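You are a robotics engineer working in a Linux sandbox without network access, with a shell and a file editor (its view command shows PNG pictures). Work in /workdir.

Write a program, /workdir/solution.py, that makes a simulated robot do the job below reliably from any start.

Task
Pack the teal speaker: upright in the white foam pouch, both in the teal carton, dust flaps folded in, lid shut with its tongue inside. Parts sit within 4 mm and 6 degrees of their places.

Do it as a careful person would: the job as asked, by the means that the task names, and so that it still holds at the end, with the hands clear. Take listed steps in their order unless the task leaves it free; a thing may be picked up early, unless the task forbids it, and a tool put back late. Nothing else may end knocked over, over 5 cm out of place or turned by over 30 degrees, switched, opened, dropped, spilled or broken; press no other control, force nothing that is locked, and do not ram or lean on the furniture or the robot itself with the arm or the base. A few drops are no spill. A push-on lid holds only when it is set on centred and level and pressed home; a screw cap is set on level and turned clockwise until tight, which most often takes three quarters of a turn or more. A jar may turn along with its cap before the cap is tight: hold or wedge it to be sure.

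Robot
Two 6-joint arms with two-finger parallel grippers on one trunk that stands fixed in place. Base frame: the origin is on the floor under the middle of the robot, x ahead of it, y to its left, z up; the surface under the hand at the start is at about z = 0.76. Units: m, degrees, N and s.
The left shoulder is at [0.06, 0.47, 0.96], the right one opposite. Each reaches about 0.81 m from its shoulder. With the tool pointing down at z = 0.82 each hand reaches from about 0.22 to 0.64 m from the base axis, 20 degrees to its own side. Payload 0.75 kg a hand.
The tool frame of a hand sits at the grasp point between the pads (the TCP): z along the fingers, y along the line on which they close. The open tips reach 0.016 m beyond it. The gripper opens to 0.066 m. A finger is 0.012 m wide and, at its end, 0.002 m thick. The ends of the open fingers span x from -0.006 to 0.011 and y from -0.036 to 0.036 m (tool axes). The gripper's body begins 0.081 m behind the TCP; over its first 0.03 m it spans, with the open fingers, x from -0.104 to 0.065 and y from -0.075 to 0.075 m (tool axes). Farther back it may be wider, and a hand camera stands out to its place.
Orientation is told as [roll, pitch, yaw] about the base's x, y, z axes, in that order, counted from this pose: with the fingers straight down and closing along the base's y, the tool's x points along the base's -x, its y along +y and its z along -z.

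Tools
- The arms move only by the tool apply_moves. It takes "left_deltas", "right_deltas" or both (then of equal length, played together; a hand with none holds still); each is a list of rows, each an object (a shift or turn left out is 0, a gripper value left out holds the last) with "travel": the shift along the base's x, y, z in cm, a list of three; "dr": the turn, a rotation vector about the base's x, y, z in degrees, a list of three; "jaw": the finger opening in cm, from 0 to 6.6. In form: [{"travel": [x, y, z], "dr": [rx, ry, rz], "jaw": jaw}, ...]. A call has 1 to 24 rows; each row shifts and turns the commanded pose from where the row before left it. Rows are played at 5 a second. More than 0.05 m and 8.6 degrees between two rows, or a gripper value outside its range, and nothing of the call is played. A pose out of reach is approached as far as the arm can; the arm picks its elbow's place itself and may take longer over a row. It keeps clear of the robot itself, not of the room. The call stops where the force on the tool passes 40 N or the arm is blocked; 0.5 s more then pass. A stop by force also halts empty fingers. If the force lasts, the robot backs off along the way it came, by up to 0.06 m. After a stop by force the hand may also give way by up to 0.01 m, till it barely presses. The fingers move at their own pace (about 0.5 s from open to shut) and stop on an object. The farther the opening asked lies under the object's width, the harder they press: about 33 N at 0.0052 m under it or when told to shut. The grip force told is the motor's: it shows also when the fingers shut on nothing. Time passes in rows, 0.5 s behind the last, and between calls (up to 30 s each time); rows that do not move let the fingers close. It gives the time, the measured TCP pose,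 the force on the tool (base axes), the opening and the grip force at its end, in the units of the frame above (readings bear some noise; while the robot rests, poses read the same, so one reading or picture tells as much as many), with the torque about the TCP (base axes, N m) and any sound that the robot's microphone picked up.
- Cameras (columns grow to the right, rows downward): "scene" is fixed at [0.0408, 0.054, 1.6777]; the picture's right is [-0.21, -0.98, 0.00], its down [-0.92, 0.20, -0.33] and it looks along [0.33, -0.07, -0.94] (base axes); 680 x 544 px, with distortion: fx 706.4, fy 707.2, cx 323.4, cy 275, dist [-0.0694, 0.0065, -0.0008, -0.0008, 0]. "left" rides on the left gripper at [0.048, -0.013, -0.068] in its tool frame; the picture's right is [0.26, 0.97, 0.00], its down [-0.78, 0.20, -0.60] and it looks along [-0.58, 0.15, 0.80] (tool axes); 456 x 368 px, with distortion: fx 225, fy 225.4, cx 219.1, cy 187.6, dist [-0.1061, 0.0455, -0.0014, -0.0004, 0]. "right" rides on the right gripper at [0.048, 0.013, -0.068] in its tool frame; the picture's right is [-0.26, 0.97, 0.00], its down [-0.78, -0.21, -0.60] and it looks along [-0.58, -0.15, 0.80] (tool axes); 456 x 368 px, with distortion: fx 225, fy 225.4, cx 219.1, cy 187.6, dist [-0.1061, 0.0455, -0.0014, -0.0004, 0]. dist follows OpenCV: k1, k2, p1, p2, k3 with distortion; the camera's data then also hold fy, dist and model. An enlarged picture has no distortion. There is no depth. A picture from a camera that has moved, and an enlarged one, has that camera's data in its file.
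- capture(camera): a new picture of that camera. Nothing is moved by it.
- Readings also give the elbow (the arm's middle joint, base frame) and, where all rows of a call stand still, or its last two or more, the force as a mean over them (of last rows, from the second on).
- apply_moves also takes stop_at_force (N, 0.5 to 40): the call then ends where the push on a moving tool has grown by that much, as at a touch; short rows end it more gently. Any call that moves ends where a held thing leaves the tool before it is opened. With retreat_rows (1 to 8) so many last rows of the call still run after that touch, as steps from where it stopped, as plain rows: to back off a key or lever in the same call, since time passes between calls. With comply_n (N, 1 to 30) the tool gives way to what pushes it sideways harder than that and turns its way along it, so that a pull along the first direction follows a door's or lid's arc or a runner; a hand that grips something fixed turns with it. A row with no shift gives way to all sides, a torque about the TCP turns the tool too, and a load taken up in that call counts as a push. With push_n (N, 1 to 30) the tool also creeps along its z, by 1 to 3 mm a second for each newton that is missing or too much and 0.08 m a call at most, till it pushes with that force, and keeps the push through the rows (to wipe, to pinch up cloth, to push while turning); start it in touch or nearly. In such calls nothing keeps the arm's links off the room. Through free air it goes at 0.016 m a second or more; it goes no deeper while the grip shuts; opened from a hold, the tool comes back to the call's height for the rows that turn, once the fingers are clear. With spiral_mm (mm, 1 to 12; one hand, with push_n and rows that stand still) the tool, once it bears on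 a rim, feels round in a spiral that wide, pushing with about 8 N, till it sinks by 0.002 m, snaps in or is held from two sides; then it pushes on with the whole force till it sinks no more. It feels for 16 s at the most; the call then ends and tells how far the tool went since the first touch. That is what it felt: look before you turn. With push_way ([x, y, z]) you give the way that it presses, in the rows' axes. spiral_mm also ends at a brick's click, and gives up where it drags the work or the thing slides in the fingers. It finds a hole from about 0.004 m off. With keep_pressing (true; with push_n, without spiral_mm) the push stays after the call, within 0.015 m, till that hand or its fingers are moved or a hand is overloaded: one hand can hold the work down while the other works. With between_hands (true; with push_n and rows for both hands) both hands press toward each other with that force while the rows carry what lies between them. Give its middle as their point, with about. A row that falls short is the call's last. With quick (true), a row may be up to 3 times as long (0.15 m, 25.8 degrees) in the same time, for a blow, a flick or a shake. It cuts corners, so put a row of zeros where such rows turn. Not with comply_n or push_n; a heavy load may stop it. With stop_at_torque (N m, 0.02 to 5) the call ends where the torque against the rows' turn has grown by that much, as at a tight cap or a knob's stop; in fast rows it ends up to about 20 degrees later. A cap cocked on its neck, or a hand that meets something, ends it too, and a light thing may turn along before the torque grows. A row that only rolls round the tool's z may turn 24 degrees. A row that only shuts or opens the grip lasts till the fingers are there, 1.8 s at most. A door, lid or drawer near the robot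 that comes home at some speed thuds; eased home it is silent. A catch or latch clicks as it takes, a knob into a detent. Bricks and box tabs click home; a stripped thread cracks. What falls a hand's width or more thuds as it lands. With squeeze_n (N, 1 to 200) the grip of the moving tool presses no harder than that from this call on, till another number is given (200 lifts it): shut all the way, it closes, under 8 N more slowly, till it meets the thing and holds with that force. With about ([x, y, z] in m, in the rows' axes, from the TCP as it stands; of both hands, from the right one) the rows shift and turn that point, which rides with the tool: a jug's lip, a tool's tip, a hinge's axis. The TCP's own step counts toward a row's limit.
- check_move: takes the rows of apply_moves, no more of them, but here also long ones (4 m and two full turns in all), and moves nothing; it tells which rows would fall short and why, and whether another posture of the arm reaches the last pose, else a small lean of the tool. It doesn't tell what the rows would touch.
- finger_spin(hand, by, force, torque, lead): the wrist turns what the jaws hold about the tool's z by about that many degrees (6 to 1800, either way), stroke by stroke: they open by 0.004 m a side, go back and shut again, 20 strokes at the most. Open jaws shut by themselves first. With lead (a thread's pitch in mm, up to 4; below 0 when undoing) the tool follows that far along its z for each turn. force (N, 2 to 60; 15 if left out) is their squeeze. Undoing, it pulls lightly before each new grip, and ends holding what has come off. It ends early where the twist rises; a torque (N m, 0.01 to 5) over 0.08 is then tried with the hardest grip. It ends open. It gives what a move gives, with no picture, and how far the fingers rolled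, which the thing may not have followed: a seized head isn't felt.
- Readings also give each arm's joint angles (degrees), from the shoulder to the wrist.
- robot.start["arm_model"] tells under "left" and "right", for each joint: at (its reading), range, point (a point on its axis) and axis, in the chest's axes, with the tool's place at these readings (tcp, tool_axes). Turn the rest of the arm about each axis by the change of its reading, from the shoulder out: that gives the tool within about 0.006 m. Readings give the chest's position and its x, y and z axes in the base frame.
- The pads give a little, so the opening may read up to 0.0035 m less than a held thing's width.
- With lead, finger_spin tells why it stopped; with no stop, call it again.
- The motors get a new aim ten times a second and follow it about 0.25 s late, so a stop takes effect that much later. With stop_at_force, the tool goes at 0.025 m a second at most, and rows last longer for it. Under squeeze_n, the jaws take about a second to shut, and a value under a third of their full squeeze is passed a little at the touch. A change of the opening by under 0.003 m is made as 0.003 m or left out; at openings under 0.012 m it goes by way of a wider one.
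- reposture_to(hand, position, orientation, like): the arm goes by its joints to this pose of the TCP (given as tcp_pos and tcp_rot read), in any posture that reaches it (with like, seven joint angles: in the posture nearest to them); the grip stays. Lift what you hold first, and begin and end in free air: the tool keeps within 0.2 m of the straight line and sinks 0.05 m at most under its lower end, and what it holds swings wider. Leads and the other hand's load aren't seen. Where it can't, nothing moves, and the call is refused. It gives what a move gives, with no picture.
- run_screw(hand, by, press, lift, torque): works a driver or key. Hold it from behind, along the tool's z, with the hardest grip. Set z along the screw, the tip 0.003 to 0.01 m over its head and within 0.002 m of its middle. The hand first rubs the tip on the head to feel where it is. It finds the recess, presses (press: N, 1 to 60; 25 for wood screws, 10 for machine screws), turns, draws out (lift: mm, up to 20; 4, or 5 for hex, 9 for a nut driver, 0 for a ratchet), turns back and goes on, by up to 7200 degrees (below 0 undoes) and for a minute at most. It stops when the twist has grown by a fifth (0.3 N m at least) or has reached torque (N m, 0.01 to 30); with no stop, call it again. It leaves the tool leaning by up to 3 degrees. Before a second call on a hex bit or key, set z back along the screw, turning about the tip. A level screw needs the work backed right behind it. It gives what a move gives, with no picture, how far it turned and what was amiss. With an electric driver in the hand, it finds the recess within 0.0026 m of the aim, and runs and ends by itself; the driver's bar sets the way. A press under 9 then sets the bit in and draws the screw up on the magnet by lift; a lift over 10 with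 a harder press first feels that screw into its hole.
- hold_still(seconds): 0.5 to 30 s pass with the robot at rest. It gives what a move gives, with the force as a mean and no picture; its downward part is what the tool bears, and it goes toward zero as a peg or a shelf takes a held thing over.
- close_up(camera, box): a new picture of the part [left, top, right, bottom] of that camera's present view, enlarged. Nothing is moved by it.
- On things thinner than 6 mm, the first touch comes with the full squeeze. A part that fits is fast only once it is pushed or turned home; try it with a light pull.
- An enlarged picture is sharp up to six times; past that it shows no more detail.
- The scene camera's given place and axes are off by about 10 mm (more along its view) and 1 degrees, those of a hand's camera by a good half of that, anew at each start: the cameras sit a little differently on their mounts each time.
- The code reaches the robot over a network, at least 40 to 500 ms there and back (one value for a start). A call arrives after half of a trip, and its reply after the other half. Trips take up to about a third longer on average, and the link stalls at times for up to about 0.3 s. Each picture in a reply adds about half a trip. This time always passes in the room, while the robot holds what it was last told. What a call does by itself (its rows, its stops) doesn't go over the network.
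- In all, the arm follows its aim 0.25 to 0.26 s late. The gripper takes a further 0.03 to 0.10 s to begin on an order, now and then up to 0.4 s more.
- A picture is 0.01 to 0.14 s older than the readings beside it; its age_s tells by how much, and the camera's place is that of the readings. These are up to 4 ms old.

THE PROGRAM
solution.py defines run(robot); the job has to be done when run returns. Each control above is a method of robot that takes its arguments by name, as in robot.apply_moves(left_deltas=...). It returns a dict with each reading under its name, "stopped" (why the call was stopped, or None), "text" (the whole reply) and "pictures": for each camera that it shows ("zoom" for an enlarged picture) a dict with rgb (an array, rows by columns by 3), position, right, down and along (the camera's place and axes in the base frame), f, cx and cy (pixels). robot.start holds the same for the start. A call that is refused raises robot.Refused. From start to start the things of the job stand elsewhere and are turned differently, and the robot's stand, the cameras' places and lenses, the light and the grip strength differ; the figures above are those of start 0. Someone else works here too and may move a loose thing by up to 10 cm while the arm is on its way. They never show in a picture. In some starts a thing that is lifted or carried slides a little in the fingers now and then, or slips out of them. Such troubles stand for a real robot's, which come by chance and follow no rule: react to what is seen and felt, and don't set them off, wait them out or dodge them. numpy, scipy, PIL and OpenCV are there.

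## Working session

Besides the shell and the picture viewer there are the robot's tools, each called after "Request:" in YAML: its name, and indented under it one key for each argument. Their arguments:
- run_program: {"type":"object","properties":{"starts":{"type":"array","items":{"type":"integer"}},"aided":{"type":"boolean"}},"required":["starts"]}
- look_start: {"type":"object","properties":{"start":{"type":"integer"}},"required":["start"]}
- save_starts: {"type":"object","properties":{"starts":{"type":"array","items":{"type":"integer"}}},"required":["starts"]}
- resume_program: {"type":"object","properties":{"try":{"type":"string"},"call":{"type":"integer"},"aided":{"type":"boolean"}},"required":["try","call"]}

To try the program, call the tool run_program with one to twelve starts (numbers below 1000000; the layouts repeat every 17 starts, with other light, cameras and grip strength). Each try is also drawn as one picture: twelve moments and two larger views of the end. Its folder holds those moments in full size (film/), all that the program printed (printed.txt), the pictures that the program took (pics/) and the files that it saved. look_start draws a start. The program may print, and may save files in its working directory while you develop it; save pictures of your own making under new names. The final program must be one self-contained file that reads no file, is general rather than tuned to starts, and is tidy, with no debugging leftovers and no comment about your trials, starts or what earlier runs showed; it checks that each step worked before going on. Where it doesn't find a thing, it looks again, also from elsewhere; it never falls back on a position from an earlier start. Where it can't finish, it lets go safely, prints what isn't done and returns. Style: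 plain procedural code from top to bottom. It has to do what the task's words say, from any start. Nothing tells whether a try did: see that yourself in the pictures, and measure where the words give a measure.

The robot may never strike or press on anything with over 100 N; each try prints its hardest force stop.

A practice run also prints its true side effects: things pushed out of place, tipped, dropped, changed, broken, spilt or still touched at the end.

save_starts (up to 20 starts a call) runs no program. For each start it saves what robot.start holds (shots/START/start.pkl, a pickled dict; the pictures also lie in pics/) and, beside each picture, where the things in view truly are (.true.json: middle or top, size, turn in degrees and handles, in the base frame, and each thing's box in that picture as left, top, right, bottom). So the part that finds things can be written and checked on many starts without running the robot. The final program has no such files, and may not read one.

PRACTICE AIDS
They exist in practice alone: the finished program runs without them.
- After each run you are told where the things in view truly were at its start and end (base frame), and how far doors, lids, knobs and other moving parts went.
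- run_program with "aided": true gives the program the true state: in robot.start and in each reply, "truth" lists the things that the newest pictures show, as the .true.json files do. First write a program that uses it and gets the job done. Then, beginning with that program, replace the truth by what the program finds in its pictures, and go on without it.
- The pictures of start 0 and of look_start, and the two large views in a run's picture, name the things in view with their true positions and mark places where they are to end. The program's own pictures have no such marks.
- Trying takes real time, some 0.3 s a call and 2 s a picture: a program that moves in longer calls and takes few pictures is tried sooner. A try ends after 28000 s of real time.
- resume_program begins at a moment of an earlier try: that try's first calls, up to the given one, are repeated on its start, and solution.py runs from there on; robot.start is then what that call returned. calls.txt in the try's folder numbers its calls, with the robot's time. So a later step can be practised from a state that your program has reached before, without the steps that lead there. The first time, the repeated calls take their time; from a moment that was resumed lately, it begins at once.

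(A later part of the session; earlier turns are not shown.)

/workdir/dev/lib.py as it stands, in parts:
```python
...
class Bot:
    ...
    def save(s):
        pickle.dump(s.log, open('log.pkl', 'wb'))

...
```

```bash
cd /workdir; ls runs; ls runs/087_start1024 runs/087_start1024/pics | head -150 | tr '\n' ' '; sed -n 130,290p runs/087_start1024/calls.txt | cut -c1-110 | paste - - - | cut -c1-240
```

```text
002_start0
003_start16
004_start3
005_start3
006_start0
007_start3
008_start3
009_start3
010_start1
010_start8
011_start1
011_start8
012_start1
012_start5
012_start8
013_start0
013_start1
013_start5
013_start8
014_start5
015_start5
016_start5
017_start5
018_start5
019_start5
020_start5
021_start5
022_start5
023_start5
024_start5
025_start5
026_start5
027_start5
028_start5
029_start5
030_start5
032_start0
032_start1
032_start2
032_start4
032_start5
032_start6
033_start0
033_start1
033_start15
033_start2
033_start4
033_start5
033_start6
033_start7
034_start10
034_start3
034_start8
034_start9
035_start10
036_start10
037_start10
038_start10
039_start10
040_start10
041_start10
042_start11
042_start12
042_start13
042_start14
043_start12
044_start12
045_start12
046_start12
047_start12
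048_start12
049_start12
050_start12
051_start12
052_start17
052_start18
052_start19
052_start29
052_start30
052_start32
053_start20
053_start21
053_start22
053_start29
053_start30
053_start32
054_start23
054_start24
054_start25
054_start26
054_start27
054_start28
054_start31
054_start33
055_start34
055_start35
055_start36
055_start37
055_start42
055_start43
056_start35
056_start36
056_start37
056_start43
057_start38
057_start39
057_start40
057_start41
057_start44
057_start45
057_start46
057_start47
057_start48
057_start49
058_start39
059_start39
060_start50
060_start51
060_start52
060_start53
060_start54
060_start55
060_start56
060_start57
060_start58
060_start59
060_start60
060_start61
061_start1000
061_start1001
061_start1002
061_start1003
061_start1004
061_start1005
061_start1006
061_start1007
061_start1008
061_start1009
062_start1002
063_start1001
063_start62
063_start63
063_start64
063_start65
063_start66
063_start67
063_start68
063_start69
063_start70
063_start71
063_start72
064_start3
065_start67
066_start73
066_start74
066_start75
066_start76
066_start77
066_start78
066_start79
066_start80
066_start81
066_start82
066_start83
066_start84
067_start73
068_start73
069_start73
070_start73
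071_start73
072_start73
073_start73
074_start73
075_start73
076_start73
077_start73
078_start1010
078_start1011
078_start1012
078_start1013
078_start1014
078_start1015
078_start1016
078_start1017
078_start1018
078_start1019
078_start1020
078_start1021
079_start1014
080_start85
080_start86
080_start87
080_start88
081_start85
081_start86
081_start87
081_start88
082_start89
082_start90
082_start91
082_start92
082_start93
082_start94
087_start1022
087_start1023
087_start1024
087_start1025
087_start1026
087_start1027
087_start1028
087_start1029
087_start1030
087_start228
087_start230
087_start278
runs/087_start1024: calls.txt film film.png pics printed.txt solution.py  runs/087_start1024/pics: 000_left.json 000_left.png 000_right.json 000_right.png 000_scene.json 000_scene.png 006_scene.json 006_scene.png 007_zoom.json 007_zoom.png 010_zoom.json 010_zoom.png 011_zoom.json 011_zoom.png 014_zoom.json 014_zoom.png 016_zoom.json 016_zoom.png 018_zoom.json 018_zoom.png 019_zoom.json 019_zoom.png 022_zoom.json 022_zoom.png 025_zoom.json 025_zoom.png 028_zoom.json 028_zoom.png 032_zoom.json 032_zoom.png 034_zoom.json 034_zoom.png 045_zoom.json 045_zoom.png 048_zoom.json 048_zoom.png 055_zoom.json 055_zoom.png 062_zoom.json 062_zoom.png 066_zoom.json 066_zoom.png 069_zoom.json 069_zoom.png 077_zoom.json 077_zoom.png 083_zoom.json 083_zoom.png 087_zoom.json 087_zoom.png 089_zoom.json 089_zoom.png 098_zoom.json 098_zoom.png 1001_zoom.json 1001_zoom.png 1003_zoom.json 1003_zoom.png 1005_zoom.json 1005_zoom.png 1007_zoom.json 1007_zoom.png 1020_zoom.json 1020_zoom.png 1025_zoom.json 1025_zoom.png 1036_scene.json 1036_scene.png 1038_zoom.json 1038_zoom.png 1041_zoom.json 1041_zoom.png 1047_zoom.json 1047_zoom.png 1049_zoom.json 1049_zoom.png 104_zoom.json 104_zoom.png 1052_zoom.json 1052_zoom.png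 1054_zoom.json 1054_zoom.png 1056_zoom.json 1056_zoom.png 1058_zoom.json 1058_zoom.png 1071_zoom.json 1071_zoom.png 1076_zoom.json 1076_zoom.png 1079_zoom.json 1079_zoom.png 1081_zoom.json 1081_zoom.png 1083_zoom.json 1083_zoom.png 108_zoom.json 108_zoom.png 1098_zoom.json 1098_zoom.png 1103_zoom.json 1103_zoom.png 1105_zoom.json 1105_zoom.png 1107_zoom.json 1107_zoom.png 1109_zoom.json 1109_zoom.png 110_zoom.json 110_zoom.png 1122_zoom.json 1122_zoom.png 1127_zoom.json 1127_zoom.png 1130_zoom.json 1130_zoom.png 1132_zoom.json 1132_zoom.png 1135_zoom.json 1135_zoom.png 1149_zoom.json 1149_zoom.png 1154_zoom.json 1154_zoom.png 1164_scene.json 1164_scene.png 1166_zoom.json 1166_zoom.png 1169_zoom.json 1169_zoom.png 1174_zoom.json 1174_zoom.png 1176_zoom.json 1176_zoom.png 1179_zoom.json 1179_zoom.png 1181_zoom.json 1181_zoom.png 1183_zoom.json 1183_zoom.png 1195_zoom.json 130 246.1 s apply_moves	131 247.5 s apply_moves	132 249.3 s apply_moves
133 251.6 s apply_moves	134 251.8 s close_up	135 253.7 s apply_moves
136 254.0 s close_up	137 260.0 s apply_moves	138 262.8 s apply_moves
139 263.0 s close_up	140 265.4 s apply_moves	141 265.6 s close_up
142 267.4 s apply_moves	143 268.5 s apply_moves	144 269.7 s apply_moves
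145 270.8 s apply_moves	146 272.0 s apply_moves	147 273.1 s apply_moves
148 274.3 s apply_moves	149 275.6 s apply_moves	150 277.2 s apply_moves
151 278.7 s apply_moves	152 280.3 s apply_moves	153 286.0 s apply_moves
154 289.9 s apply_moves	155 290.2 s close_up	156 293.7 s apply_moves
157 294.0 s close_up	158 295.5 s apply_moves	159 296.6 s apply_moves
160 297.8 s apply_moves	161 299.3 s apply_moves	162 301.3 s apply_moves
163 301.5 s close_up	164 303.0 s apply_moves	165 304.3 s apply_moves
166 306.1 s apply_moves	167 308.7 s apply_moves	168 308.9 s close_up
169 310.8 s apply_moves	170 311.0 s close_up	171 314.3 s apply_moves
172 314.5 s close_up	173 316.3 s apply_moves	174 317.7 s apply_moves
175 319.2 s apply_moves	176 321.0 s apply_moves	177 322.3 s apply_moves
178 324.3 s apply_moves	179 324.5 s close_up	180 326.0 s apply_moves
181 327.4 s apply_moves	182 329.1 s apply_moves	183 331.5 s apply_moves
184 331.7 s close_up	185 334.6 s apply_moves	186 334.8 s close_up
187 338.2 s apply_moves	188 338.5 s close_up	189 340.0 s apply_moves
190 341.4 s apply_moves	191 342.9 s apply_moves	192 344.7 s apply_moves
193 346.0 s apply_moves	194 348.2 s apply_moves	195 348.4 s close_up
196 349.9 s apply_moves	197 351.3 s apply_moves	198 353.0 s apply_moves
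199 355.5 s apply_moves	200 355.8 s close_up	201 360.2 s apply_moves
202 363.4 s apply_moves	203 363.6 s close_up	204 369.1 s apply_moves
205 370.6 s apply_moves	206 372.0 s apply_moves	207 377.5 s apply_moves
208 379.4 s apply_moves	209 382.8 s apply_moves	210 384.5 s apply_moves
211 390.1 s apply_moves	212 391.0 s apply_moves	213 392.8 s apply_moves
214 398.3 s apply_moves	215 402.7 s apply_moves	216 402.9 s close_up
217 408.0 s apply_moves	218 409.5 s apply_moves	219 411.9 s apply_moves
220 417.3 s apply_moves	221 418.8 s apply_moves	222 420.4 s apply_moves
223 422.1 s apply_moves	224 422.4 s close_up	225 426.6 s apply_moves
226 430.7 s apply_moves	227 430.9 s close_up	228 435.5 s apply_moves
229 437.7 s apply_moves	230 438.8 s apply_moves	231 443.2 s apply_moves
232 445.4 s apply_moves	233 446.6 s apply_moves	234 448.3 s apply_moves
235 452.7 s apply_moves	236 456.6 s apply_moves	237 458.6 s apply_moves
238 463.8 s apply_moves	239 464.0 s close_up	240 466.1 s apply_moves
241 466.4 s close_up	242 468.3 s apply_moves	243 468.6 s close_up
244 470.3 s apply_moves	245 470.6 s close_up	246 472.7 s apply_moves
247 473.0 s close_up	248 476.9 s apply_moves	249 477.1 s close_up
250 479.2 s apply_moves	251 479.5 s close_up	252 483.0 s apply_moves
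253 484.5 s apply_moves	254 490.1 s apply_moves	255 495.7 s apply_moves
256 501.2 s apply_moves	257 506.8 s apply_moves	258 512.6 s apply_moves
259 518.1 s apply_moves	260 523.7 s apply_moves	261 529.2 s apply_moves
262 534.8 s apply_moves	263 536.5 s apply_moves	264 542.3 s hold_still
265 542.5 s close_up	266 545.6 s apply_moves	267 548.1 s apply_moves
268 550.7 s apply_moves	269 553.3 s apply_moves	270 553.5 s close_up
271 555.8 s apply_moves	272 557.0 s apply_moves	273 557.2 s close_up
274 561.2 s apply_moves	275 561.5 s close_up	276 563.6 s apply_moves
277 563.9 s close_up	278 565.8 s apply_moves	279 566.0 s close_up
280 569.4 s apply_moves	281 570.9 s apply_moves	282 576.5 s apply_moves
283 582.0 s apply_moves	284 587.6 s apply_moves	285 593.1 s apply_moves
286 598.7 s apply_moves	287 604.2 s apply_moves	288 609.8 s apply_moves
289 615.3 s apply_moves	290 620.8 s apply_moves	
```

View /workdir/runs/087_start1024/film.png

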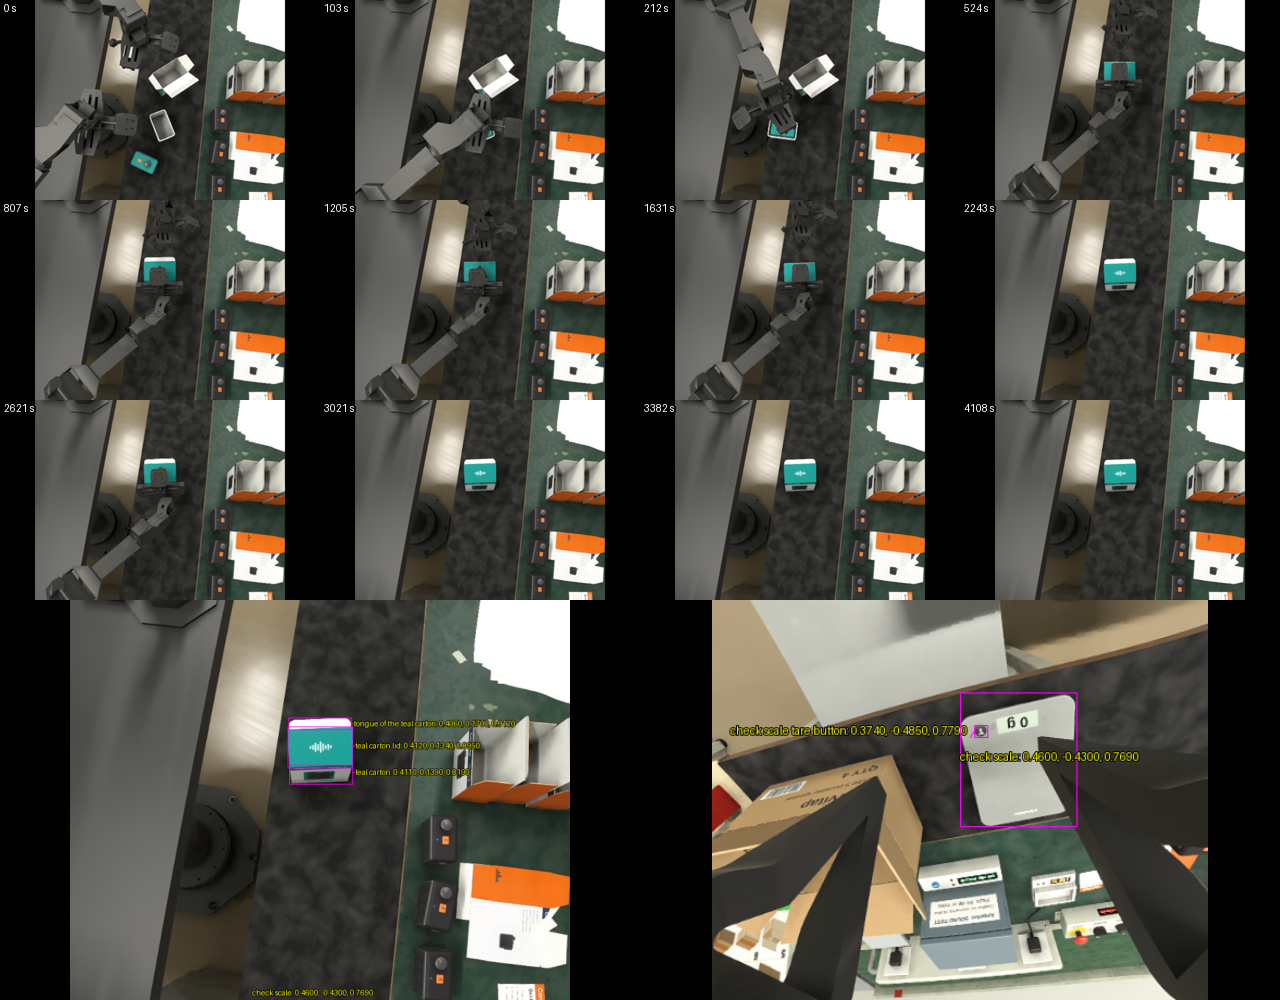

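```bash
cd /workdir; cmp solution.py runs/087_start1030/solution.py && cmp solution.py main.py && echo same; grep -n '^import\|^from' solution.py; python3 - <<'EOF'
from PIL import Image, ImageDraw
S=[228,278,230,*range(1022,1031)]
M=Image.new('RGB',(4*400,3*320))
for i,s in enumerate(S):
    im=Image.open(f'/workdir/runs/087_start{s}/film.png').convert('RGB').crop((70,600,570,1000)).resize((400,320))
    ImageDraw.Draw(im).text((5,5),str(s),fill=(255,0,0)); M.paste(im,(i%4*400,i//4*320))
M.save('/tmp/ends.png')
EOF
```

```text
same
4:from its own camera before it touches anything, and every step is checked by a new look.
7:import itertools
9:import cv2
10:import numpy as np
11:from numpy.linalg import inv, norm
12:from scipy.optimize import least_squares
13:from scipy.spatial.transform import Rotation
```

View /tmp/ends.png

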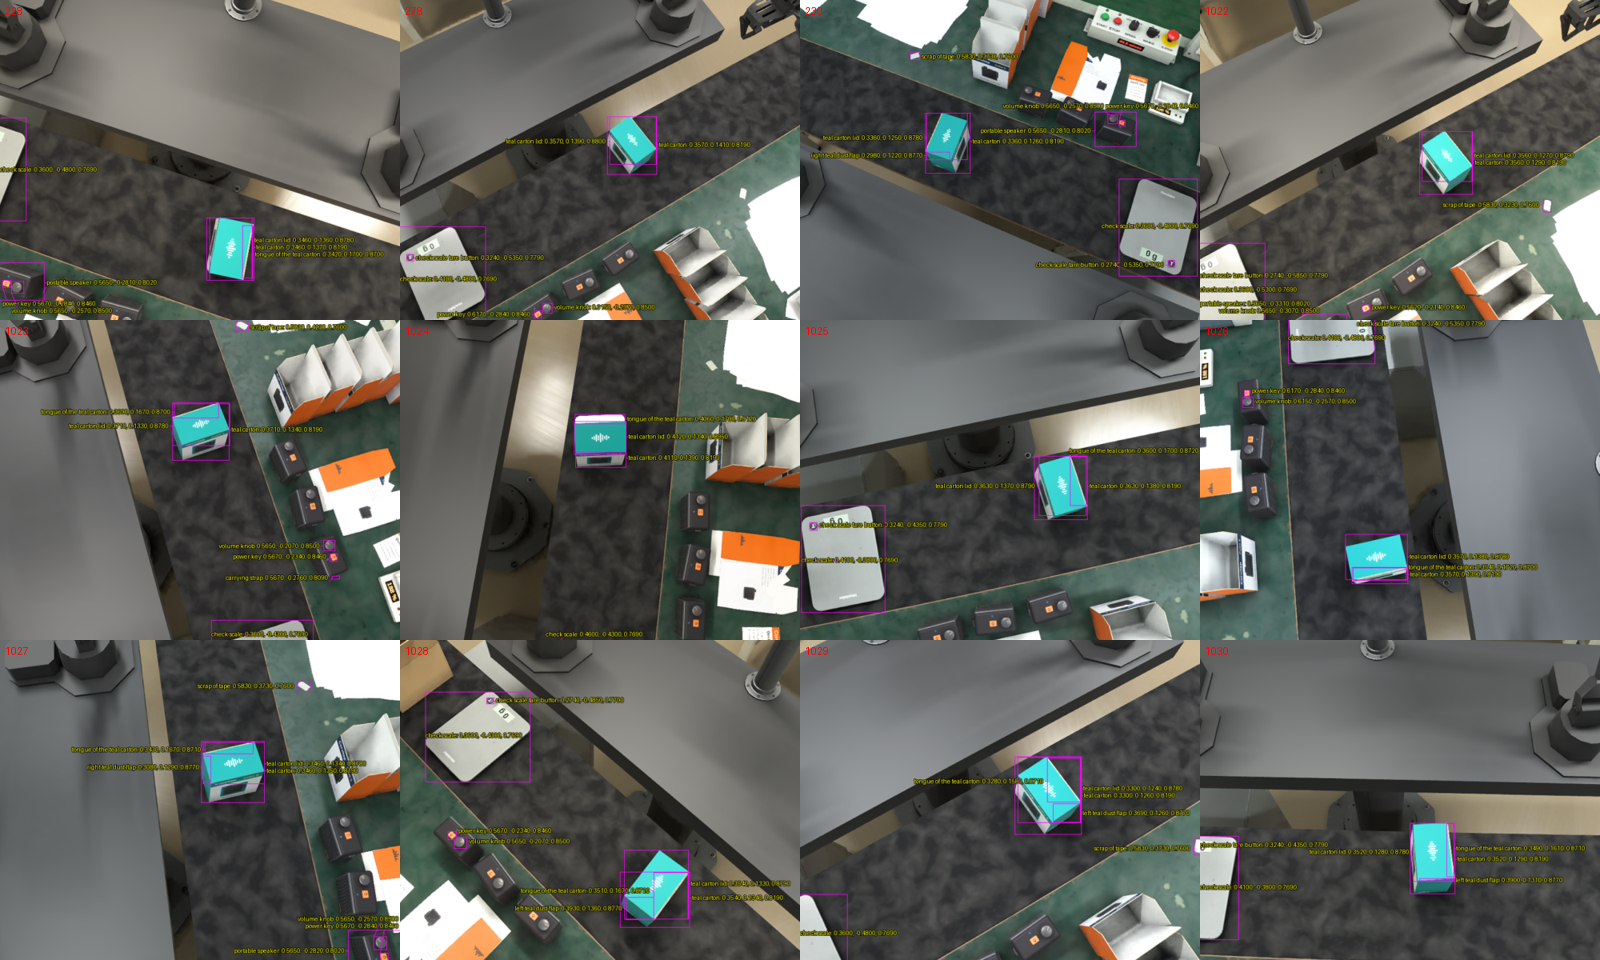

